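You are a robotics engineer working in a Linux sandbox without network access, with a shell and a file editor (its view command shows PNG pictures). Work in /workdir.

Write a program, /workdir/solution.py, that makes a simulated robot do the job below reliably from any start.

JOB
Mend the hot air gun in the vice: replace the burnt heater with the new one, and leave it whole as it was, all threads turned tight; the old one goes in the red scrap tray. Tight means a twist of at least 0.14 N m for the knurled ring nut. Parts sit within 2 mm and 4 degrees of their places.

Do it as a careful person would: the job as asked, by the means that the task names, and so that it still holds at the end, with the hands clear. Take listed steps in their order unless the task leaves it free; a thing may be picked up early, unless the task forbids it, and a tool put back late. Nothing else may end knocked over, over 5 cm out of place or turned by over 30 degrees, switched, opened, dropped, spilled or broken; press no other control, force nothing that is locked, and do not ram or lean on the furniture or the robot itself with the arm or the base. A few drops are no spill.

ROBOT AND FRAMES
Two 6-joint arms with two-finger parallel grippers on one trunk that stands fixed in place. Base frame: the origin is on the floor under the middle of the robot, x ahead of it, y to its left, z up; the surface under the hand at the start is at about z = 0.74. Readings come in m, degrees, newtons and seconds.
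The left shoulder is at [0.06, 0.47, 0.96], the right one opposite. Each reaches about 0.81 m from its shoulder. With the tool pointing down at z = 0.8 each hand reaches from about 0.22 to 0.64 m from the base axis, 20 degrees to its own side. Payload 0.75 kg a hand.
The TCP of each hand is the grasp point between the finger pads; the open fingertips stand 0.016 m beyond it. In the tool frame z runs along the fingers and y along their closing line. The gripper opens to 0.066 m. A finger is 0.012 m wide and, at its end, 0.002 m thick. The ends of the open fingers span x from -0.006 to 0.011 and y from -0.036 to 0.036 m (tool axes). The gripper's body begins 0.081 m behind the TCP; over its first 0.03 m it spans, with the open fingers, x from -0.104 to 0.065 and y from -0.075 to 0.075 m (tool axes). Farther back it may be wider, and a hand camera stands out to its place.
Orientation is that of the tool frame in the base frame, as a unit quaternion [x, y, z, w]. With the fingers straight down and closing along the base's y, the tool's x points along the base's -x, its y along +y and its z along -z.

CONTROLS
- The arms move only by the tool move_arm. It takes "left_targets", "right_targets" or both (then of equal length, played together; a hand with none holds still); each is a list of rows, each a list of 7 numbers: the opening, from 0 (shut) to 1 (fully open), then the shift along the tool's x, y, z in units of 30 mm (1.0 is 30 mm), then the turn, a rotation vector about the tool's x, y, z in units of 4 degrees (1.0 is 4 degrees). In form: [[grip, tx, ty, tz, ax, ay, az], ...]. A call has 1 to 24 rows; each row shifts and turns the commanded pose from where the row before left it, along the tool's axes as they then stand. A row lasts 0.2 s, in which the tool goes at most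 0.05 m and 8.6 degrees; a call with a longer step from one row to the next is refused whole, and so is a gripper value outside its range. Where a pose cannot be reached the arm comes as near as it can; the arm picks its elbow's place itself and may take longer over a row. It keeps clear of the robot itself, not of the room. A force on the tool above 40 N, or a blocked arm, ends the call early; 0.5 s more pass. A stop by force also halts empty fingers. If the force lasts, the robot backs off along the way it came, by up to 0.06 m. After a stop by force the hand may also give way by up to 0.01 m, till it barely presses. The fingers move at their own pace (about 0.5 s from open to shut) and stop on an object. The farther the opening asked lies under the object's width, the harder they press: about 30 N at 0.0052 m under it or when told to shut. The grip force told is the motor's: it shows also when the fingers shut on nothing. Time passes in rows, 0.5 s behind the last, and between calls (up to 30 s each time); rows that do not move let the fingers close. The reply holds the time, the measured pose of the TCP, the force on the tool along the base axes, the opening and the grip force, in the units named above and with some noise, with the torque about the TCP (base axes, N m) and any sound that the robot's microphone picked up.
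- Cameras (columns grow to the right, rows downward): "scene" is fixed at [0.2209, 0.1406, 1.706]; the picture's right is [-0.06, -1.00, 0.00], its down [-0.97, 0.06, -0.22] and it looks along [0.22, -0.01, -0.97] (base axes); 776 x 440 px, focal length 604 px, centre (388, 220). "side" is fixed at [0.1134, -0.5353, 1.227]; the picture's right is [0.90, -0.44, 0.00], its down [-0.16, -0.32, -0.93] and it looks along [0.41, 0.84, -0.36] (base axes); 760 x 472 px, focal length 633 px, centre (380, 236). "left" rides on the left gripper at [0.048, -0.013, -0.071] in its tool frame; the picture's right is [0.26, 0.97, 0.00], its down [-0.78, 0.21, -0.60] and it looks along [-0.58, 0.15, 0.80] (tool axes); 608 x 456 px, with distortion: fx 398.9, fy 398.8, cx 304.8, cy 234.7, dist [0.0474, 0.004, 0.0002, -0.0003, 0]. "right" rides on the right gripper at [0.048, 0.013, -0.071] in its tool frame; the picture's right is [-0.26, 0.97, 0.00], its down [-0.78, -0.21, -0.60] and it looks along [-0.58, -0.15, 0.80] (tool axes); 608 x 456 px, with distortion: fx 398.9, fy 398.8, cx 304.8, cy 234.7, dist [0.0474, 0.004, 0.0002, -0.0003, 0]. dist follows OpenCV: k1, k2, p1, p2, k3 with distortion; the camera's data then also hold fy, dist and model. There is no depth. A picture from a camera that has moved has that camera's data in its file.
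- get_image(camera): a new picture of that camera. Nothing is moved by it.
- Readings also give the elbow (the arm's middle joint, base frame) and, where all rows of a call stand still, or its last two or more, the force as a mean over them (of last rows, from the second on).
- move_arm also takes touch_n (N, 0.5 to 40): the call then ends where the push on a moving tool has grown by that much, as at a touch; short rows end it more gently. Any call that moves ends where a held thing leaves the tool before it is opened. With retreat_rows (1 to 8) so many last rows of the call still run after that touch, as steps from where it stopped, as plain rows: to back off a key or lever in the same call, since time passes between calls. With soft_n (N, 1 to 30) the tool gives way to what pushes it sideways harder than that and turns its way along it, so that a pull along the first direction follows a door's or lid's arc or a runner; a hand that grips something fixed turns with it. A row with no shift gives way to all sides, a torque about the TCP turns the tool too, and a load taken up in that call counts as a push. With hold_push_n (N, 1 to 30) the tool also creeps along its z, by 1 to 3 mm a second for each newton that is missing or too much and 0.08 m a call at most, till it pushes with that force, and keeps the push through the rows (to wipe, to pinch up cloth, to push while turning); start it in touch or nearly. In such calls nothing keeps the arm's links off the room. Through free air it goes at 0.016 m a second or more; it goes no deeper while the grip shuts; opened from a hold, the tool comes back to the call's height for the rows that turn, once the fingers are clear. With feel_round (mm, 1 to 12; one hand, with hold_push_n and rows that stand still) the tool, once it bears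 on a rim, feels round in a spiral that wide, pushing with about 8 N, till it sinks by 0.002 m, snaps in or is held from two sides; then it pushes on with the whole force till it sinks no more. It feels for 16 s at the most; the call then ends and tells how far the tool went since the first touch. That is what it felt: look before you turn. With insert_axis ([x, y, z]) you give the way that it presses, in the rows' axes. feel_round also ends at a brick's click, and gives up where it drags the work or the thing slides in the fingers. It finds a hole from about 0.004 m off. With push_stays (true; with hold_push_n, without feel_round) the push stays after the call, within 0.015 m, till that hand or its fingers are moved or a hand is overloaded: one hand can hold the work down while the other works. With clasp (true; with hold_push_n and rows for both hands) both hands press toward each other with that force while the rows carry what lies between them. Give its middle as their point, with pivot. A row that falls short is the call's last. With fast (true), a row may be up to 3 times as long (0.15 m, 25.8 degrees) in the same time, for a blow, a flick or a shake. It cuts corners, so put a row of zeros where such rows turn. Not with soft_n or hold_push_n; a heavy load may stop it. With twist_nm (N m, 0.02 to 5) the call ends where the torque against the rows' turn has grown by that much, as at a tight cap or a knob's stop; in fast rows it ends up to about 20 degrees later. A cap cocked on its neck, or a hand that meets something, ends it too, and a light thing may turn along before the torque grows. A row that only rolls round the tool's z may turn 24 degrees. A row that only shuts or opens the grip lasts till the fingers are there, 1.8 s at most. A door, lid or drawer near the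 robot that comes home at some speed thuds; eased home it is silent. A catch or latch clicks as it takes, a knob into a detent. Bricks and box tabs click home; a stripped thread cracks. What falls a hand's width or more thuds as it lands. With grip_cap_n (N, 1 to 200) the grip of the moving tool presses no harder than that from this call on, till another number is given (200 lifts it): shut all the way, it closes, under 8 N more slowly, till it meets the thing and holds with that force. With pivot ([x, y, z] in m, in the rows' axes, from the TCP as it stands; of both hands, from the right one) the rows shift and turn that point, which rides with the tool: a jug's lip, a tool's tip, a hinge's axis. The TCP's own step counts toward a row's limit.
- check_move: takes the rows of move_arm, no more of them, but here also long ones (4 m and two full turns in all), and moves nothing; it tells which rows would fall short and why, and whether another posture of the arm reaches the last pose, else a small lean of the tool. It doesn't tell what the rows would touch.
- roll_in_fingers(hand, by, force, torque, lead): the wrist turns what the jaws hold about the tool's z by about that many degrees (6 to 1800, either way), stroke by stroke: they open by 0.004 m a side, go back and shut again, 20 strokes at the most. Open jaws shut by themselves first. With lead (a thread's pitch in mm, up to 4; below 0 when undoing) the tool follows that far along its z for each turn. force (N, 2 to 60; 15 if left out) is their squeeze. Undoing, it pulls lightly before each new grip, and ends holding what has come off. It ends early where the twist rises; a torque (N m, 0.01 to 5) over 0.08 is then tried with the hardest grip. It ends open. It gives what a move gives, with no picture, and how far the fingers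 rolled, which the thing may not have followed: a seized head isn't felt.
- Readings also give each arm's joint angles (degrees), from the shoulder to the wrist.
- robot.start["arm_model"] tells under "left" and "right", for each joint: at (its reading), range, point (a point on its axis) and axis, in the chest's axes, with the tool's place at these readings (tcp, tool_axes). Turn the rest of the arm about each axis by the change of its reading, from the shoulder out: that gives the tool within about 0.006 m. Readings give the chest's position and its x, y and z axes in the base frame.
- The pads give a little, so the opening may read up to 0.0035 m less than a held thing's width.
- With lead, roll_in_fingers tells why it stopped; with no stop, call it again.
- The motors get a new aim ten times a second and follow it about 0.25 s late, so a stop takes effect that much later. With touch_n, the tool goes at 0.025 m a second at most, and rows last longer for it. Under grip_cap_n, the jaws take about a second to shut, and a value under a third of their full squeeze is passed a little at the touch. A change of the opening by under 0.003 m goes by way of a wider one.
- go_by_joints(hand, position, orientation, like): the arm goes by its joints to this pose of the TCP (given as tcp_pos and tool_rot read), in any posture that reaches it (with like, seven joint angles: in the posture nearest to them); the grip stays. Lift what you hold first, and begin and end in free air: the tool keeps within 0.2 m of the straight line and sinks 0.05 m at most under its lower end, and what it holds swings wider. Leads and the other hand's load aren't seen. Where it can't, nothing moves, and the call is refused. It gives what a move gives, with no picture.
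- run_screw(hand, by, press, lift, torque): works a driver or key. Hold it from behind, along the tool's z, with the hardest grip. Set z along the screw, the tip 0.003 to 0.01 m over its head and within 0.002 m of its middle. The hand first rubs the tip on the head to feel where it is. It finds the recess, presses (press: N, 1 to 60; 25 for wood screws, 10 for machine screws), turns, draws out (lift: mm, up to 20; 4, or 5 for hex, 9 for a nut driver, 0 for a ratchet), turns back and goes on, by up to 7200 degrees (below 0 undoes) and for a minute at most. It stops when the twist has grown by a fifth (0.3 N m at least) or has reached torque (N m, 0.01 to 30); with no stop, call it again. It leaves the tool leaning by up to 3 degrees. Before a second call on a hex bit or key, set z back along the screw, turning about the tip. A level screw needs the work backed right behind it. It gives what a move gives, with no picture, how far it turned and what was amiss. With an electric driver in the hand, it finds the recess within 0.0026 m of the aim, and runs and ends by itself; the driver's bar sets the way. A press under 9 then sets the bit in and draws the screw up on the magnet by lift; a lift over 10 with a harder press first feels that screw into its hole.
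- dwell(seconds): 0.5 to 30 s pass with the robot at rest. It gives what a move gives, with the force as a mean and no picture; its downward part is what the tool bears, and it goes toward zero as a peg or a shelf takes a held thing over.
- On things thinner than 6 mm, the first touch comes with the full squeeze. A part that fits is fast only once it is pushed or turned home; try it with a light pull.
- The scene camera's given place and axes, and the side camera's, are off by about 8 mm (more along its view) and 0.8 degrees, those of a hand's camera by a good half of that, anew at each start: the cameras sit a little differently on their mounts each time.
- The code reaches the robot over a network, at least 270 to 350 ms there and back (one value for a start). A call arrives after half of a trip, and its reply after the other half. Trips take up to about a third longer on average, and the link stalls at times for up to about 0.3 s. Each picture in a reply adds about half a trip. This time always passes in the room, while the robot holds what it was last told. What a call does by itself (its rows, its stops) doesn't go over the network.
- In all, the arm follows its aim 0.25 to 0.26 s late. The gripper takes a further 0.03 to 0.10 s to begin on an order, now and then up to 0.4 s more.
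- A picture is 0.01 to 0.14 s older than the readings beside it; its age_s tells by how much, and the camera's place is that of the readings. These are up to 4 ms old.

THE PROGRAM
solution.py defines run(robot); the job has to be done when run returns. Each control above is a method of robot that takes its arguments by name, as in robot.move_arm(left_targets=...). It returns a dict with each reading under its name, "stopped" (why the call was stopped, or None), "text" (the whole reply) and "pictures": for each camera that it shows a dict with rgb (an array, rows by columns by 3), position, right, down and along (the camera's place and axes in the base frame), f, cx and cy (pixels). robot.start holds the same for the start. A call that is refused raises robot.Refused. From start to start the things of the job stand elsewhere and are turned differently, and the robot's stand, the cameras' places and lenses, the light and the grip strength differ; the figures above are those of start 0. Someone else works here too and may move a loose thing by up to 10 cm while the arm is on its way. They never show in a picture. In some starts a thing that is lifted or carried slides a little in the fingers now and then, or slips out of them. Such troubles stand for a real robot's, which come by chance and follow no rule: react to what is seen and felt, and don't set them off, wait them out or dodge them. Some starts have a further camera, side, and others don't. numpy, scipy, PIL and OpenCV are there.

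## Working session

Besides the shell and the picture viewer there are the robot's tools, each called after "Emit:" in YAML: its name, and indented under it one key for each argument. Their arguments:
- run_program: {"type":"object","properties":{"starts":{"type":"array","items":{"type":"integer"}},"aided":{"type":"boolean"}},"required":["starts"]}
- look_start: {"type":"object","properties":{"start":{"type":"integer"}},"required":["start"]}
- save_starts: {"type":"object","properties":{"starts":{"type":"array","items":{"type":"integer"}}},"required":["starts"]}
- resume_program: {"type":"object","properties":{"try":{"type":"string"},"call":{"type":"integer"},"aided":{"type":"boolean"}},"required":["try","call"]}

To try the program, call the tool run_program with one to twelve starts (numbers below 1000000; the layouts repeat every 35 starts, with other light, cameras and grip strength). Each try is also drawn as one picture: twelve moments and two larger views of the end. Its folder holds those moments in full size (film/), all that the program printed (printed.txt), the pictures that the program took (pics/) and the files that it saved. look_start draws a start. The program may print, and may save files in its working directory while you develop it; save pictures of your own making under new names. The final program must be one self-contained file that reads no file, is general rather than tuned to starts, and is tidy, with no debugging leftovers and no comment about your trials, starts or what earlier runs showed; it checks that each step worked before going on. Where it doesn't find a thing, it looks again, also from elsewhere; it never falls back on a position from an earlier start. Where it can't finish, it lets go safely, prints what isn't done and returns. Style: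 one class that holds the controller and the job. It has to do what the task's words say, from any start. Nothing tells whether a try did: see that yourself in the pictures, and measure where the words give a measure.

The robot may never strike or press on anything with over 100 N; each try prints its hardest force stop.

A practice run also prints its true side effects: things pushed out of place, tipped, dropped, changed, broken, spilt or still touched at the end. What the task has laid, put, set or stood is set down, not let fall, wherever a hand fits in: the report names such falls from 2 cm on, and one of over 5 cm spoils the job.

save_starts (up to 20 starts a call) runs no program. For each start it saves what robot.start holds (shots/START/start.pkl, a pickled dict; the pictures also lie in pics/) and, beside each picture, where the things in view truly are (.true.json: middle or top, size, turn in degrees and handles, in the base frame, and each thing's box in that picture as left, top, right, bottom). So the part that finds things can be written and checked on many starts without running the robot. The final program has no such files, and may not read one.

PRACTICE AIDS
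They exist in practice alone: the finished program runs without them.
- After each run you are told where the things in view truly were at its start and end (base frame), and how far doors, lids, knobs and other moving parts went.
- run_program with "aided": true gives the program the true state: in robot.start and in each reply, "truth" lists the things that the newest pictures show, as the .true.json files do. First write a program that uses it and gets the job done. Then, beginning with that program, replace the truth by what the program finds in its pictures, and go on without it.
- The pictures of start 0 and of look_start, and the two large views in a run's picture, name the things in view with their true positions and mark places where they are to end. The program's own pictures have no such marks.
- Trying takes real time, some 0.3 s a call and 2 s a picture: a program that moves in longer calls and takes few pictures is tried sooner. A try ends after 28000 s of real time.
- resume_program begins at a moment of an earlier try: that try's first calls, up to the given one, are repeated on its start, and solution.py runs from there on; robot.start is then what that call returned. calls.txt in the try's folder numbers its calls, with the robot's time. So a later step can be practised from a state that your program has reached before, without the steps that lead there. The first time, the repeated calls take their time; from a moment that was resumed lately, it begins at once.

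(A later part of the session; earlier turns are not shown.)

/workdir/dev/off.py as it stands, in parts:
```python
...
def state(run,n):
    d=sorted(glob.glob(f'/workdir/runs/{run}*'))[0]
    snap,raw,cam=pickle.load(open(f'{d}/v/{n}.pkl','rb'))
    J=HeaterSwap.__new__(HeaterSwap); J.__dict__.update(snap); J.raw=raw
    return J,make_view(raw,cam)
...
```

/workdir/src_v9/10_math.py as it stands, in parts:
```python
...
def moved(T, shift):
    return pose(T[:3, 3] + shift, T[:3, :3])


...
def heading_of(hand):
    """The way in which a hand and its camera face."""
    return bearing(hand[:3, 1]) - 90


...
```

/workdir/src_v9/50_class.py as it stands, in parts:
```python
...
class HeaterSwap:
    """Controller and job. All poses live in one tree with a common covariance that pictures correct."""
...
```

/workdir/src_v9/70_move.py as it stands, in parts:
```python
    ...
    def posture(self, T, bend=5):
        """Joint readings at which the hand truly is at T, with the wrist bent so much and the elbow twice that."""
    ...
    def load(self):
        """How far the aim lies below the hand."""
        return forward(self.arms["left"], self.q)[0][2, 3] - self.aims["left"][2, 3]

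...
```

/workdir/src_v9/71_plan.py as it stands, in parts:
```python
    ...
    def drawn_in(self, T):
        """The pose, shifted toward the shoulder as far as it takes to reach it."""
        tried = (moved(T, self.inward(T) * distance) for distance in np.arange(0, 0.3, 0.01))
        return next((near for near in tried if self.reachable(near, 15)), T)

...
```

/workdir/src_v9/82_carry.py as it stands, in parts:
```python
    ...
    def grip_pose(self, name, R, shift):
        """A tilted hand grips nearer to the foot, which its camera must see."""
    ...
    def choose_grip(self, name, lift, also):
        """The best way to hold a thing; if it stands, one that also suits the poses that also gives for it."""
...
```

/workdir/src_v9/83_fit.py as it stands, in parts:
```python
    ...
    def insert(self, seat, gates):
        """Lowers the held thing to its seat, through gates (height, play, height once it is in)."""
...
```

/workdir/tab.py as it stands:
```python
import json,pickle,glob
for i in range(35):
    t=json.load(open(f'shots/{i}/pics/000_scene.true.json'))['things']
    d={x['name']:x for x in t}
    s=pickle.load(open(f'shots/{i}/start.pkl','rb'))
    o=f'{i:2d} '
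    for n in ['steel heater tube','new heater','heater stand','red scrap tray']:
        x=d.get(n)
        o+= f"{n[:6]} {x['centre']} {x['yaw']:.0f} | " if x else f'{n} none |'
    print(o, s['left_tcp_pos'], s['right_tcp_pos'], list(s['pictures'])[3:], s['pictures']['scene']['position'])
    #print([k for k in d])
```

```bash
cd /workdir; grep -nE "=====|TROUBLE|INJECT|!!" runs/044_start20/log.txt | cut -c1-220 | head -40; echo; grep -nE "=====|TROUBLE|INJECT|!!" runs/044_start13/log.txt | cut -c1-200 | head -30; echo;  grep -nE "=====|TROUBLE|INJECT|!!" runs/044_start31/log.txt | cut -c1-200 | head -30; python3 tab.py | head -40
```

```text
1:0 ===== survey t 0.0
21:21 ===== undo_nut t 49.4
39:53 ===== park_tube t 122.9
56:70 ===== scrap_old t 164.7
64:78   !! None ['heard: pop']
79:90 ===== fit_new t 213.7
91:102   INJECT drop row 2 of 9
92:103 TROUBLE fit_new the new heater has slipped 
94:105 ===== find_lost t 253.3
101:110 ===== fit_new t 262.3
126:139 ===== find_lost t 341.9
133:144 ===== fit_new t 353.5
151:162 ===== find_lost t 402.9
158:168 ===== fit_new t 416.6
162:173   !! None ["left hand out of reach, approached as far as the arm can: row 12 (row 12: the arm would meet the robot's body; short by 0.003 m and 6.0 degrees)"]
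163:174   !! None ["left hand out of reach, approached as far as the arm can: row 1 (row 1: the arm would meet the robot's body; short by 0.006 m and 6.0 degrees)"]
164:175   !! None ["left hand out of reach, approached as far as the arm can: row 1 (row 1: the arm would meet the robot's body; short by 0.009 m and 6.0 degrees)"]
165:176   !! None ["left hand out of reach, approached as far as the arm can: row 1 (row 1: the arm would meet the robot's body; short by 0.013 m and 6.0 degrees)"]
166:177   !! None ["left hand out of reach, approached as far as the arm can: row 1 (row 1: the arm would meet the robot's body; short by 0.015 m and 6.0 degrees)"]
167:178   !! None ["left hand out of reach, approached as far as the arm can: row 1 (row 1: the arm would meet the robot's body; short by 0.018 m and 6.0 degrees)"]
168:179   !! None ["left hand out of reach, approached as far as the arm can: row 1 (row 1: the arm would meet the robot's body; short by 0.021 m and 6.0 degrees)"]
169:179 TROUBLE fit_new the arm does not reach that far 
171:181 ===== fit_new t 446.2

1:0 ===== survey t 0.0
22:22 ===== undo_nut t 51.8
42:55 ===== park_tube t 131.3
58:71 ===== scrap_old t 168.4
69:84   !! None ['heard: pop']
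72:85   INJECT drop row 19 of 22
73:86   !! None ['heard: thud']
74:86 TROUBLE scrap_old the burnt heater has slipped 
76:88 ===== find_lost t 210.6
137:132 ===== fit_new t 346.9

1:0 ===== survey t 0.0
22:22 ===== undo_nut t 49.7
40:54   !! None ['heard: pop']
41:56 ===== park_tube t 129.2
57:72 ===== scrap_old t 169.4
64:79   !! None ['heard: snap']
66:80   !! None ['heard: pop']
81:92 ===== fit_new t 222.9
127:131   !! None ['heard: snap']
131:135 ===== refit_tube t 317.0
142:145   INJECT drop row 10 of 13
143:146 TROUBLE refit_tube the heater tube has slipped 
145:148 ===== find_lost t 348.2
185:179 ===== refit_tube t 429.8
197:190 TROUBLE refit_tube a pose is out of reach 
199:191 ===== refit_tube t 460.4
201:192 TROUBLE refit_tube a pose is out of reach 
203:193 ===== refit_tube t 466.5
205:194 TROUBLE refit_tube a pose is out of reach 
207:195 ===== refit_tube t 472.6
 0 steel  [0.455, 0.105, 0.891] -90 | new he [0.421, -0.043, 0.782] -74 | heater [0.421, -0.043, 0.753] -74 | red sc [0.465, 0.275, 0.754] -87 |  [0.3828, 0.326, 1.0833] [0.2841, -0.0573, 1.0529] ['side'] [0.2209 0.1406 1.706 ]
 1 steel  [0.505, 0.155, 0.891] -90 | new he [0.46, -0.002, 0.782] -75 | heater [0.46, -0.002, 0.753] -75 | red sc [0.515, 0.325, 0.754] -87 |  [0.3688, 0.2797, 1.0543] [0.3471, -0.07, 1.0276] ['side'] [0.2317 0.0389 1.7422]
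 2 steel  [0.405, 0.155, 0.891] -90 | new he [0.412, 0.004, 0.782] -90 | heater [0.412, 0.004, 0.753] -90 | red sc [0.415, 0.325, 0.754] -87 |  [0.3574, 0.4036, 1.0749] [0.2896, -0.0067, 1.0275] ['side'] [0.1199 0.2668 1.7004]
 3 steel  [0.455, 0.105, 0.891] -90 | new he [0.446, -0.063, 0.782] -89 | heater [0.446, -0.063, 0.753] -89 | red sc [0.465, 0.275, 0.754] -87 |  [0.2988, 0.191, 1.101] [0.2795, -0.0764, 1.0879] ['side'] [ 0.2062 -0.0581  1.6595]
 4 steel  [0.405, 0.155, 0.891] -90 | new he [0.382, 0.01, 0.782] -124 | heater [0.382, 0.01, 0.753] -124 | red sc [0.415, 0.325, 0.754] -87 |  [0.3551, 0.2952, 1.0869] [0.2895, 0.0173, 1.0272] ['side'] [0.0477 0.1111 1.6955]
 5 steel  [0.505, 0.155, 0.891] -90 | new he [0.47, 0.02, 0.782] -115 | heater [0.47, 0.02, 0.753] -115 | red sc [0.515, 0.325, 0.754] -87 |  [0.3296, 0.3246, 1.0748] [0.29, 0.0004, 1.0271] ['side'] [0.2188 0.2297 1.7023]
 6 steel  [0.405, 0.155, 0.891] -90 | new he [0.382, -0.013, 0.782] -71 | heater [0.382, -0.013, 0.753] -71 | red sc [0.415, 0.325, 0.754] -87 |  [0.2871, 0.3043, 1.1608] [0.2894, -0.0031, 1.0273] ['side'] [0.5649 0.1037 1.6954]
 7 steel  [0.455, 0.105, 0.891] -90 | new he [0.415, -0.047, 0.782] -103 | heater [0.415, -0.047, 0.753] -103 | red sc [0.465, 0.275, 0.754] -87 |  [0.3471, 0.2969, 1.094] [0.3531, -0.0252, 1.0279] ['side'] [0.1772 0.0716 1.7382]
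 8 steel  [0.455, 0.105, 0.891] -90 | new he [0.354, -0.021, 0.782] -90 | heater [0.354, -0.021, 0.753] -90 | red sc [0.465, 0.275, 0.754] -87 |  [0.324, 0.2645, 1.1148] [0.2893, -0.0198, 1.0594] ['side'] [0.2036 0.221  1.7462]
 9 steel  [0.455, 0.105, 0.891] -90 | new he [0.406, -0.074, 0.782] -87 | heater [0.406, -0.074, 0.753] -87 | red sc [0.465, 0.275, 0.754] -87 |  [0.3007, 0.1872, 1.0788] [0.2833, -0.0634, 1.0832] ['side'] [ 0.1627 -0.131   1.7199]
10 steel  [0.405, 0.105, 0.891] -90 | new he [0.325, -0.03, 0.782] -124 | heater [0.325, -0.03, 0.753] -124 | red sc [0.415, 0.275, 0.754] -87 |  [0.2927, 0.1997, 1.1399] [0.3524, -0.0297, 1.0267] ['side'] [ 0.2126 -0.0419  1.6928]
11 steel  [0.455, 0.105, 0.891] -90 | new he [0.498, -0.026, 0.782] -91 | heater [0.498, -0.026, 0.753] -91 | red sc [0.465, 0.275, 0.754] -87 |  [0.3728, 0.3087, 1.0745] [0.3445, -0.0837, 1.0287] ['side'] [ 0.2154 -0.0757  1.6786]
12 steel  [0.405, 0.105, 0.891] -90 | new he [0.312, -0.032, 0.782] -124 | heater [0.312, -0.032, 0.753] -124 | red sc [0.415, 0.275, 0.754] -87 |  [0.3892, 0.3279, 1.0762] [0.3502, -0.0535, 1.0281] ['side'] [0.2067 0.0744 1.7809]
13 steel  [0.455, 0.105, 0.891] -90 | new he [0.448, -0.049, 0.782] -85 | heater [0.448, -0.049, 0.753] -85 | red sc [0.465, 0.275, 0.754] -87 |  [0.2836, 0.2131, 1.1186] [0.2882, -0.0349, 1.0784] ['side'] [0.1908 0.0668 1.7388]
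14 steel  [0.505, 0.105, 0.891] -90 | new he [0.477, -0.049, 0.782] -89 | heater [0.477, -0.049, 0.753] -89 | red scrap tray none | [0.279, 0.2195, 1.1594] [0.3414, -0.0928, 1.0278] ['side'] [0.1584 0.0857 1.6596]
15 steel  [0.455, 0.105, 0.891] -90 | new he [0.438, -0.047, 0.782] -58 | heater [0.438, -0.047, 0.753] -58 | red sc [0.465, 0.275, 0.754] -87 |  [0.3866, 0.3428, 1.061] [0.2841, -0.0596, 1.0737] ['side'] [0.364  0.2077 1.7035]
16 steel  [0.455, 0.105, 0.891] -90 | new he [0.357, -0.054, 0.782] -122 | heater [0.357, -0.054, 0.753] -122 | red sc [0.465, 0.275, 0.754] -87 |  [0.3271, 0.261, 1.0911] [0.3533, -0.0259, 1.0264] ['side'] [0.517  0.1548 1.7905]
17 steel  [0.455, 0.105, 0.891] -90 | new he [0.56, -0.063, 0.782] -77 | heater [0.56, -0.063, 0.753] -77 | red sc [0.465, 0.275, 0.754] -87 |  [0.2779, 0.2203, 1.1351] [0.3514, -0.0458, 1.027] ['side'] [0.3484 0.3123 2.0751]
18 steel  [0.405, 0.155, 0.891] -90 | new he [0.357, 0.038, 0.782] -79 | heater [0.357, 0.038, 0.753] -79 | red sc [0.415, 0.325, 0.754] -87 |  [0.31, 0.282, 1.1513] [0.2895, -0.0081, 1.0275] ['side'] [0.092  0.1648 1.6733]
19 steel  [0.405, 0.105, 0.891] -90 | new he [0.33, 0.001, 0.782] -122 | heater [0.33, 0.001, 0.753] -122 | red sc [0.415, 0.275, 0.754] -87 |  [0.3492, 0.3134, 1.1321] [0.3536, -0.0159, 1.0268] ['side'] [0.2368 0.1479 1.734 ]
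20 steel  [0.455, 0.105, 0.891] -90 | new he [0.395, -0.067, 0.782] -79 | heater [0.395, -0.067, 0.753] -79 | red sc [0.465, 0.275, 0.754] -87 |  [0.3223, 0.2669, 1.1204] [0.3422, -0.0889, 1.0284] ['side'] [0.1283 0.1139 1.6773]
21 steel  [0.455, 0.155, 0.891] -90 | new he [0.375, 0.029, 0.782] -91 | heater [0.375, 0.029, 0.753] -91 | red sc [0.465, 0.325, 0.754] -87 |  [0.3647, 0.3192, 1.0838] [0.2899, 0.0105, 1.027] ['side'] [0.1302 0.244  1.7061]
22 steel  [0.405, 0.205, 0.891] -90 | new he [0.375, 0.037, 0.782] -103 | heater [0.375, 0.037, 0.753] -103 | red sc [0.415, 0.375, 0.754] -87 |  [0.2779, 0.3981, 1.1289] [0.2896, -0.0029, 1.0274] ['side'] [0.098  0.2435 1.6828]
23 steel  [0.505, 0.155, 0.891] -90 | new he [0.45, 0.011, 0.782] -69 | heater [0.45, 0.011, 0.753] -69 | red sc [0.515, 0.325, 0.754] -87 |  [0.3311, 0.2561, 1.1156] [0.2897, -0.0055, 1.0267] ['side'] [ 0.3851 -0.1241  1.6949]
24 steel  [0.505, 0.105, 0.891] -90 | new he [0.405, 0.032, 0.782] -112 | heater [0.405, 0.032, 0.753] -112 | red sc [0.515, 0.275, 0.754] -87 |  [0.2919, 0.2011, 1.118] [0.2857, -0.0482, 1.07] ['side'] [ 0.2672 -0.0082  1.7444]
25 steel  [0.455, 0.105, 0.891] -90 | new he [0.432, -0.039, 0.782] -100 | heater [0.432, -0.039, 0.753] -100 | red sc [0.465, 0.275, 0.754] -87 |  [0.3575, 0.218, 1.0533] [0.3442, -0.0837, 1.0279] ['side'] [0.2737 0.0559 1.7185]
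26 steel  [0.505, 0.155, 0.891] -90 | new he [0.439, 0.015, 0.782] -123 | heater [0.439, 0.015, 0.753] -123 | red sc [0.515, 0.325, 0.754] -87 |  [0.2893, 0.2052, 1.1176] [0.2895, -0.0058, 1.0274] ['side'] [0.0237 0.0855 2.0359]
27 steel  [0.455, 0.105, 0.891] -90 | new he [0.44, -0.081, 0.782] -89 | heater [0.44, -0.081, 0.753] -89 | red sc [0.465, 0.275, 0.754] -87 |  [0.2861, 0.2094, 1.1293] [0.28, -0.0757, 1.0671] ['side'] [0.2348 0.2412 1.6785]
28 steel  [0.455, 0.105, 0.891] -90 | new he [0.365, -0.065, 0.782] -81 | heater [0.365, -0.065, 0.753] -81 | red sc [0.465, 0.275, 0.754] -87 |  [0.3041, 0.1819, 1.0897] [0.3431, -0.087, 1.0281] ['side'] [ 0.1968 -0.1334  1.7304]
29 steel  [0.405, 0.105, 0.891] -90 | new he [0.348, -0.009, 0.782] -116 | heater [0.348, -0.009, 0.753] -116 | red sc [0.415, 0.275, 0.754] -87 |  [0.3077, 0.2837, 1.1484] [0.3514, -0.0422, 1.0265] ['side'] [-0.0486  0.0821  2.0085]
30 steel  [0.455, 0.105, 0.891] -90 | new he [0.46, 0.001, 0.782] -98 | heater [0.46, 0.001, 0.753] -98 | red sc [0.465, 0.275, 0.754] -87 |  [0.3093, 0.2817, 1.1592] [0.3447, -0.0782, 1.0282] ['side'] [0.2201 0.0307 1.7102]
31 steel  [0.455, 0.105, 0.891] -90 | new he [0.476, -0.017, 0.782] -85 | heater [0.476, -0.017, 0.753] -85 | red sc [0.465, 0.275, 0.754] -87 |  [0.2803, 0.2174, 1.1371] [0.2867, -0.0469, 1.0795] ['side'] [0.121  0.0579 2.0327]
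32 steel  [0.405, 0.105, 0.891] -90 | new he [0.393, -0.015, 0.782] -69 | heater [0.393, -0.015, 0.753] -69 | red sc [0.415, 0.275, 0.754] -87 |  [0.3022, 0.2904, 1.1433] [0.2895, -0.0211, 1.06] ['side'] [0.1945 0.1682 1.6982]
33 steel  [0.405, 0.105, 0.891] -90 | new he [0.353, -0.026, 0.782] -112 | heater [0.353, -0.026, 0.753] -112 | red sc [0.415, 0.275, 0.754] -87 |  [0.2915, 0.2017, 1.1133] [0.3449, -0.0798, 1.0281] ['side'] [0.1    0.0727 1.7319]
34 steel  [0.455, 0.105, 0.891] -90 | new he [0.372, -0.031, 0.782] -86 | heater [0.372, -0.031, 0.753] -86 | red sc [0.465, 0.275, 0.754] -87 |  [0.344, 0.2874, 1.0811] [0.3513, -0.0479, 1.0276] ['side'] [0.2262 0.0388 1.712 ]
```

```bash
cd /workdir; sed -n 92,172p runs/044_start20/log.txt | grep -vE "nudge" | sed 's/  */ /g' | cut -c1-150; echo; sed -n 74,137p runs/044_start13/log.txt | grep -vE "nudge" | sed 's/  */ /g' | cut -c1-130 | head -40
```

```text
103 TROUBLE fit_new the new heater has slipped 
105 go [385.5 -46.6 962.2] h-58 t15 err [0.2 0.8 -1.4] 0.3 3s F [4.2 -7.2 2.6]
105 ===== find_lost t 253.3
107 go [306.8 1.0 965.9] h-58 t0 err [-0.4 1.6 -1.8] 0.2 3s F [-4.5 8.8 -2.2]
108 fol OK 0.73 n275 s0 vice:0.74 D[0.6 0.5 0.1 -2.4 0.0 1.3] 
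108 search new True [394.9 -83.5 749.9] new[-0.2 3.1 -2.1]y53 t88.3/88
109 go [332.3 -27.4 945.2] h-73 t0 err [-0.1 -0.0 -1.1] 0.4 5s F [-3.4 5.7 -2.3]
110 fol OK 0.72/0.72 n118 s0 new:0.75 D[0.6 0.5 0.1 -2.4 0.0 1.3] new[0.4 2.4 -3.2]y55 t87.6/88 
110 see OK 0.72 n117 s0 new:0.75 D[0.6 0.5 0.1 -2.4 0.0 1.3][-0.2 -0.5 -0.9] new[0.2 2.3 -3.4]y-0 t87.5/88 
110 ===== fit_new t 262.3
111 go [333.4 -27.6 943.9] h-73 t0 err [-0.6 1.6 -7.9] 0.7 5s F [-2.5 3.8 -2.8]
112 fol OK 0.72/0.73 n116 s0 new:0.75 D[0.6 0.5 0.1 -2.4 0.1 1.3] new[0.3 2.3 -3.3]y-0 t87.5/88 
112 see OK 0.73 n119 s0 new:0.76 D[0.6 0.4 0.1 -2.4 0.1 1.4][-0.2 -0.5 -0.8] new[0.3 2.2 -3.3]y-1 t87.6/88 
114 go [397.3 -89.5 802.3] h-73 t34 err [0.3 1.8 -2.9] 0.6 7s F [-5.5 6.2 0.6]
115 fol OK 0.71/0.72 n259 s1 new:0.72 D[0.6 0.8 0.1 -2.2 -0.8 1.6] new[0.3 2.1 -3.3]y-1 t87.7/88 
121 go [401.9 -104.8 779.2] h-73 t34 err [0.3 -0.9 4.3] 0.4 14s F [-6.9 9.0 2.2]
122 go [405.5 -116.7 761.0] h-73 t34 err [0.4 0.1 -0.5] 0.2 3s F [-9.2 13.4 2.6]
123 fol OK 0.70/0.71 n363 s2 new:0.71 D[0.6 0.7 0.3 -2.2 -1.0 1.7] new[0.0 2.8 -3.4]y-1 t87.7/88 
129 go [405.3 -115.9 761.0] h-73 t34 err [0.1 0.1 -2.9] 0.2 19s F [1.8 -2.5 -1.7]
130 grip 0.0162 22.1
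131 go [405.3 -115.9 787.8] h-73 t34 err [0.6 0.3 -0.5] 0.2 4s F [4.1 -4.5 1.8]
132 fol OK 0.58/0.59/0.59/0.58/0.58/0.57/0.59 n306 s0 new:0.59 D[0.6 0.7 0.3 -2.2 -1.0 1.7] new[1.0 2.3 -3.7]y-62 t87.8/88 H[-33.1 0.2 11.4]
133 go [406.0 -115.5 807.5] h-73 t34 err [1.6 -1.4 3.3] 0.4 6s F [-3.8 5.5 2.9]
134 go [331.6 86.3 807.5] h-15 t32 err [-0.0 0.1 -0.4] 0.4 5s F [-2.6 7.0 1.5]
135 go [331.6 86.3 787.5] h-15 t32 err [-0.1 -1.1 -1.4] 0.4 2s F [-1.9 2.8 0.6]
136 fol OK 0.59/0.61/0.61/0.60/0.58/0.60/0.60 n304 s1 new:0.59 D[0.6 0.7 0.3 -2.2 -1.0 1.7] new[-3.5 1.0 -4.1]y-73 t89.8/89 H[-33.1 0.2 11.3]
137 go [331.6 86.3 755.5] h-15 t32 err [0.7 -1.9 -0.0] 0.4 6s F [-0.3 1.1 1.5]
139 go [332.1 84.7 825.3] h-15 t32 err [1.0 -2.1 0.7] 0.7 3s F [0.1 -0.9 2.0]
139 ===== find_lost t 341.9
141 go [235.6 145.0 965.9] h-55 t0 err [-1.0 1.2 2.1] 0.3 4s F [-1.4 1.6 -0.4]
142 fol OK 0.76 n247 s0 vice:0.77 D[0.6 0.5 0.2 -2.5 -0.2 1.5] 
142 search new True [301.2 88.4 750.9] new[-1.0 3.8 1.3]y-25 t91.0/91
143 go [302.6 73.4 807.8] h-15 t0 err [0.1 -0.5 -1.4] 0.4 6s F [-1.6 1.4 0.2]
144 fol OK 0.75/0.75 n243 s0 new:0.77 D[0.5 0.3 0.2 -2.6 -0.2 1.3] new[-0.1 3.3 -0.4]y71 t90.7/91 
144 see OK 0.78 n240 s0 new:0.79 D[0.5 0.3 0.3 -2.7 -0.2 1.3][-0.2 -0.5 -0.5] new[-0.1 3.3 -0.4]y87 t90.8/91 
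144 ===== fit_new t 353.5
145 go [303.5 72.9 806.1] h-15 t0 err [1.1 0.2 -0.4] 0.3 5s F [0.2 -0.7 0.0]
146 fol OK 0.76/0.76 n243 s1 new:0.77 D[0.5 0.3 0.2 -2.6 -0.2 1.3] new[-0.1 3.4 -0.4]y87 t90.8/91 
146 see OK 0.76 n243 s1 new:0.78 D[0.5 0.3 0.2 -2.6 -0.2 1.3][-0.2 -0.5 -0.5] new[-0.1 3.4 -0.4]y88 t90.8/91 
149 go [338.5 78.1 807.5] h-195 t1 err [0.1 -0.0 -2.3] 0.1 9s F [2.8 -3.1 1.8]
150 fol OK 0.75/0.75 n308 s1 new:0.76 D[0.6 0.3 0.3 -2.5 -0.1 1.3] new[-0.1 3.4 -0.4]y88 t90.8/91 
151 go [338.1 78.2 779.5] h-195 t1 err [-1.0 0.5 -2.2] 0.5 4s F [-4.3 7.5 1.3]
152 go [337.9 78.3 757.5] h-195 t1 err [-0.6 1.3 -1.2] 0.4 3s F [-3.5 6.0 1.9]
153 fol OK 0.76/0.76 n454 s0 new:0.77 D[0.6 0.2 0.4 -2.5 -0.2 1.3] new[-0.0 3.3 -0.4]y88 t90.9/91 
154 go [337.9 78.3 757.5] h-195 t1 err [-0.1 0.5 -0.7] 0.2 4s F [-2.2 2.8 1.4]
155 grip 0.0162 23.6
156 go [337.5 78.2 786.9] h-195 t1 err [-0.0 0.0 -0.3] 0.3 4s F [2.1 -2.7 0.9]
157 fol OK 0.76/0.76 n324 s1 new:0.77 D[0.6 0.2 0.4 -2.5 -0.2 1.3] new[0.2 2.9 -0.7]y88 t91.1/91 H[37.3 0.3 -7.9]
158 go [322.0 98.3 787.8] h-75 t0 err [-1.4 0.8 -1.7] 0.2 7s F [-4.8 5.9 0.4]
159 fol OK 0.75/0.75 n324 s0 new:0.76 D[0.6 0.2 0.4 -2.5 -0.2 1.3] new[-0.8 3.4 -0.1]y90 t89.7/90 H[37.3 0.2 -7.9]
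160 go [322.1 98.3 755.8] h-75 t0 err [1.2 -2.1 1.0] 0.5 4s F [0.5 -1.7 4.4]
162 go [323.5 96.2 826.8] h-75 t0 err [-0.4 -0.1 -0.6] 0.2 3s F [-3.5 4.2 1.1]
162 ===== find_lost t 402.9
164 go [235.7 145.0 965.9] h-55 t0 err [-2.2 1.4 -0.1] 0.2 3s F [-3.0 6.3 -3.3]
165 fol OK 0.75 n231 s0 vice:0.77 D[0.6 0.3 0.4 -2.5 -0.3 1.3] 
165 search new True [334.5 60.8 749.1] new[-0.0 3.6 -0.0]y87 t90.2/91
167 go [346.8 69.6 806.5] h-255 t0 err [1.4 0.8 -0.9] 0.2 9s F [-1.4 2.9 -0.4]
168 fol OK 0.74/0.73 n242 s0 new:0.75 D[0.5 0.2 0.4 -2.5 -0.1 1.3] new[0.2 3.5 -0.4]y88 t90.2/91 
168 see OK 0.75 n242 s0 new:0.76 D[0.5 0.2 0.4 -2.5 -0.1 1.3][-0.3 -0.4 -0.5] new[0.2 3.6 -0.4]y89 t90.2/91 
168 ===== fit_new t 416.6
169 go [347.0 69.5 806.1] h-255 t0 err [-1.3 -0.5 -0.1] 0.2 5s F [1.0 -0.3 1.1]
170 fol OK 0.76/0.76 n241 s0 new:0.78 D[0.5 0.2 0.4 -2.6 -0.1 1.3] new[0.2 3.6 -0.4]y89 t90.2/91 
170 see OK 0.76 n242 s0 new:0.77 D[0.5 0.2 0.4 -2.6 -0.1 1.3][-0.3 -0.4 -0.5] new[0.2 3.6 -0.4]y89 t90.2/91 
173 !! None ["left hand out of reach, approached as far as the arm can: row 12 (row 12: the arm would meet the robot's body; short by 0.003 m and 6.0 
174 !! None ["left hand out of reach, approached as far as the arm can: row 1 (row 1: the arm would meet the robot's body; short by 0.006 m and 6.0 de
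175 !! None ["left hand out of reach, approached as far as the arm can: row 1 (row 1: the arm would meet the robot's body; short by 0.009 m and 6.0 de
176 !! None ["left hand out of reach, approached as far as the arm can: row 1 (row 1: the arm would meet the robot's body; short by 0.013 m and 6.0 de
177 !! None ["left hand out of reach, approached as far as the arm can: row 1 (row 1: the arm would meet the robot's body; short by 0.015 m and 6.0 de
178 !! None ["left hand out of reach, approached as far as the arm can: row 1 (row 1: the arm would meet the robot's body; short by 0.018 m and 6.0 de
179 !! None ["left hand out of reach, approached as far as the arm can: row 1 (row 1: the arm would meet the robot's body; short by 0.021 m and 6.0 de
179 TROUBLE fit_new the arm does not reach that far 
181 go [285.1 148.8 852.9] h-80 t38 err [1.5 0.5 1.5] 3.0 3s F [-0.4 -0.4 0.5]
181 ===== fit_new t 446.2
183 go [300.0 350.0 1030.0] h-20 t0 err [-7.7 5.1 -2.9] 3.1 5s F [-0.6 -0.6 0.5]

86 TROUBLE scrap_old the burnt heater has slipped 
88 go [472.1 293.6 964.1] h-88 t50 err [-1.0 -1.3 2.3] 0.8 3s F [-1.3 0.6 2.6]
88 ===== find_lost t 210.6
90 go [362.8 180.3 966.1] h-38 t0 err [-0.7 0.3 0.5] 0.5 5s F [-5.3 5.2 -2.6]
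91 fol OK 0.76 n444 s0 vice:0.76 D[0.8 -0.1 0.2 -0.9 -2.4 -1.3] 
91 search old False 
92 go [300.0 470.0 1000.0] h0 t0 err [-2.2 -0.1 -1.8] 0.8 6s F [-4.8 -0.4 -2.3]
94 go [415.0 123.2 872.6] h-41 t0 err [0.5 0.4 -0.6] 0.1 5s F [2.8 -2.2 2.5]
95 fol OK 0.76 n708 s0 vice:0.77 D[0.8 0.0 0.1 -0.9 -2.5 -1.3] 
95 search old False 
96 go [435.4 129.1 889.7] h-39 t0 err [-0.1 0.5 -0.4] 0.1 4s F [-5.7 4.6 -0.1]
97 fol OK 0.76 n673 s0 vice:0.76 D[0.8 0.0 0.1 -0.9 -2.4 -1.3] 
97 search old False 
98 go [437.6 211.7 872.6] h-31 t0 err [0.2 0.0 -0.7] 0.2 5s F [0.5 0.5 0.9]
99 fol OK 0.72 n229 s0 vice:0.73 D[0.8 0.0 0.1 -0.9 -2.5 -1.3] 
99 search old False 
100 go [440.0 251.5 872.6] h-26 t0 err [0.4 0.1 -0.9] 0.2 4s F [-0.6 1.2 0.5]
101 fol OK 0.73 n120 s0 vice:0.75 D[0.8 0.0 0.1 -0.9 -2.4 -1.3] 
101 search old False 
102 go [440.5 252.0 892.6] h-26 t0 err [0.7 -1.1 1.9] 0.2 4s F [2.8 -1.9 2.1]
103 go [438.4 53.4 892.6] h29 t0 err [0.9 -0.3 0.2] 0.5 4s F [-11.3 12.3 -2.8]
104 go [438.4 53.4 872.6] h29 t0 err [-0.9 -0.1 -4.9] 0.4 2s F [-0.9 2.2 -0.2]
105 fol OK 0.71 n662 s0 vice:0.72 D[0.8 -0.0 0.2 -0.9 -2.4 -1.1] 
105 search old False 
106 go [446.0 68.2 889.7] h10 t0 err [-0.5 0.8 0.0] 0.3 5s F [-8.8 9.2 -1.6]
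107 fol OK 0.76 n668 s0 vice:0.76 D[0.7 -0.0 0.2 -0.8 -2.5 -1.2] 
107 search old False 
108 go [467.8 138.3 889.7] h39 t0 err [0.4 -0.5 0.5] 0.3 5s F [3.1 -2.5 1.7]
109 fol OK 0.79 n351 s0 vice:0.80 D[0.7 -0.1 0.3 -0.8 -2.6 -1.4] 
109 search old False 
110 go [480.5 190.0 872.6] h44 t0 err [0.6 -0.6 0.4] 0.3 4s F [1.9 -1.6 2.0]
111 fol OK 0.59 n23 s0 vice:0.68 D[0.7 -0.0 0.3 -0.8 -2.6 -1.4] 
111 search old False 
113 go [472.5 169.0 872.6] h-111 t0 err [0.1 -0.7 -0.7] 0.1 8s F [4.6 -2.6 1.8]
114 fol OK 0.72 n595 s1 vice:0.73 D[0.8 -0.1 0.4 -0.9 -2.7 -1.4] 
114 search old False 
115 go [500.7 174.1 872.6] h-109 t0 err [-0.3 -0.3 -1.1] 0.3 4s F [-4.2 2.0 0.1]
116 fol OK 0.72 n619 s0 vice:0.73 D[0.8 -0.2 0.4 -1.0 -2.7 -1.3] 
116 search old False 
117 go [486.1 267.0 872.6] h-101 t0 err [-0.3 -1.0 0.5] 0.3 4s F [4.0 -1.6 1.4]
```

```bash
cd /workdir; python3 - <<'E'
import sys,pickle; sys.path.insert(0,'dev')
from debug import *
mv,dr,arm=pickle.load(open('runs/044_start20/moves.pkl','rb'))
for m in mv:
    if 169<=m[0]<=181: print(m[0],m[3]['left_tcp_pos'],m[3]['left_joint angles'],m[3]['left_elbow'])
print(np.degrees(arm.limits))
for d in dr:
    if d[0]>=167: print(d[0],np.degrees(d[1]),np.degrees(d[2]))
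J=HeaterSwap.__new__(HeaterSwap); J.__dict__.update(pickle.load(open('runs/044_start20/ck_168.pkl','rb')))
J.state['left_finger_gap']=0.028
R,sh=J.choose_grip('new',0.03,lambda T:[])
T=J.grip_pose('new',R,sh); P=moved(T,-0.05*R[:,2]); D=J.drawn_in(P)
for X in (T,P,D): print(X[:3,3]*1000,heading_of(X),np.degrees(np.arccos(-X[2,2])),X[:3,2]*10,np.degrees(J.posture(X)))
E
```

```text
169 [0.3443, 0.0647, 0.8094] [54.0, 38.3, 0.0, 81.5, 2.7, 59.6, 158.1] [0.1969, 0.2821, 1.158]
171 [0.3453, 0.0652, 0.809] [54.0, 38.4, 0.0, 81.5, 2.3, 59.5, 158.4] [0.1969, 0.2821, 1.158]
172 [0.3021, 0.1264, 0.8076] [67.9, 26.5, 0.0, 110.5, -41.7, 45.4, 78.3] [0.131, 0.2971, 1.202]
173 [0.2859, 0.1516, 0.8123] [71.3, 20.8, 0.0, 124.5, -62.7, 39.0, 42.5] [0.1121, 0.3162, 1.2189]
174 [0.2859, 0.1517, 0.8123] [71.3, 20.8, 0.0, 124.5, -62.8, 38.9, 42.5] [0.112, 0.3171, 1.219]
175 [0.2858, 0.1518, 0.8123] [71.3, 20.7, 0.0, 124.6, -62.8, 38.9, 42.5] [0.112, 0.3171, 1.219]
176 [0.2857, 0.1519, 0.8124] [71.3, 20.7, 0.0, 124.6, -62.8, 38.9, 42.5] [0.1117, 0.317, 1.22]
177 [0.2857, 0.152, 0.8124] [71.3, 20.7, 0.0, 124.6, -62.8, 38.9, 42.5] [0.1117, 0.317, 1.22]
178 [0.2857, 0.1521, 0.8124] [71.3, 20.7, 0.0, 124.7, -62.8, 38.9, 42.5] [0.1117, 0.317, 1.22]
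179 [0.2857, 0.152, 0.8126] [71.3, 20.7, 0.0, 124.7, -62.8, 38.9, 42.5] [0.1117, 0.317, 1.22]
180 [0.2862, 0.1518, 0.8129] [71.2, 20.7, 0.0, 124.7, -63.1, 38.9, 42.7] [0.1117, 0.317, 1.22]
181 [0.2867, 0.152, 0.854] [71.1, 14.1, 0.0, 123.5, -55.1, 42.9, 34.9] [0.1019, 0.346, 1.2359]
[[-175.  175.]
 [-104.   70.]
 [   2.  178.]
 [-175.  175.]
 [-105.  126.]
 [-175.  175.]]
167 [ 61.2   3.9 102.8   2.4  73.1   5. ] [ 53.9  38.3  81.5   2.4  59.6 158.1]
169 [ 53.8  38.3  81.8   2.1  59.2 158.3] [ 53.9  38.4  81.4   2.5  59.5 158.1]
181 [ 71.3  20.7 124.6 -63.1  38.9  42.7] [ 71.3  14.2 123.8 -55.6  42.4  32.8]
183 [ 71.1  14.2 123.4 -55.   42.9  35. ] [ 25.9 -17.  113.1   2.7  83.5   5. ]
[318.5 104.8 760.4] -254.97914116198055 30.987509032541812 [ 4.1 -3.1 -8.6] [  59.2   29.5  119.9  -84.1   11.4 -117.3]
[298.1 120.5 803.3] -254.97914116198055 30.987509032541812 [ 4.1 -3.1 -8.6] [  60.9   19.7  125.5  -64.3   13.3 -136.1]
[224.9 228.  803.3] -254.97914116198055 30.987509032541812 [ 4.1 -3.1 -8.6] [  64.7    5.3  152.6 -113.    15.5  -82.6]
```

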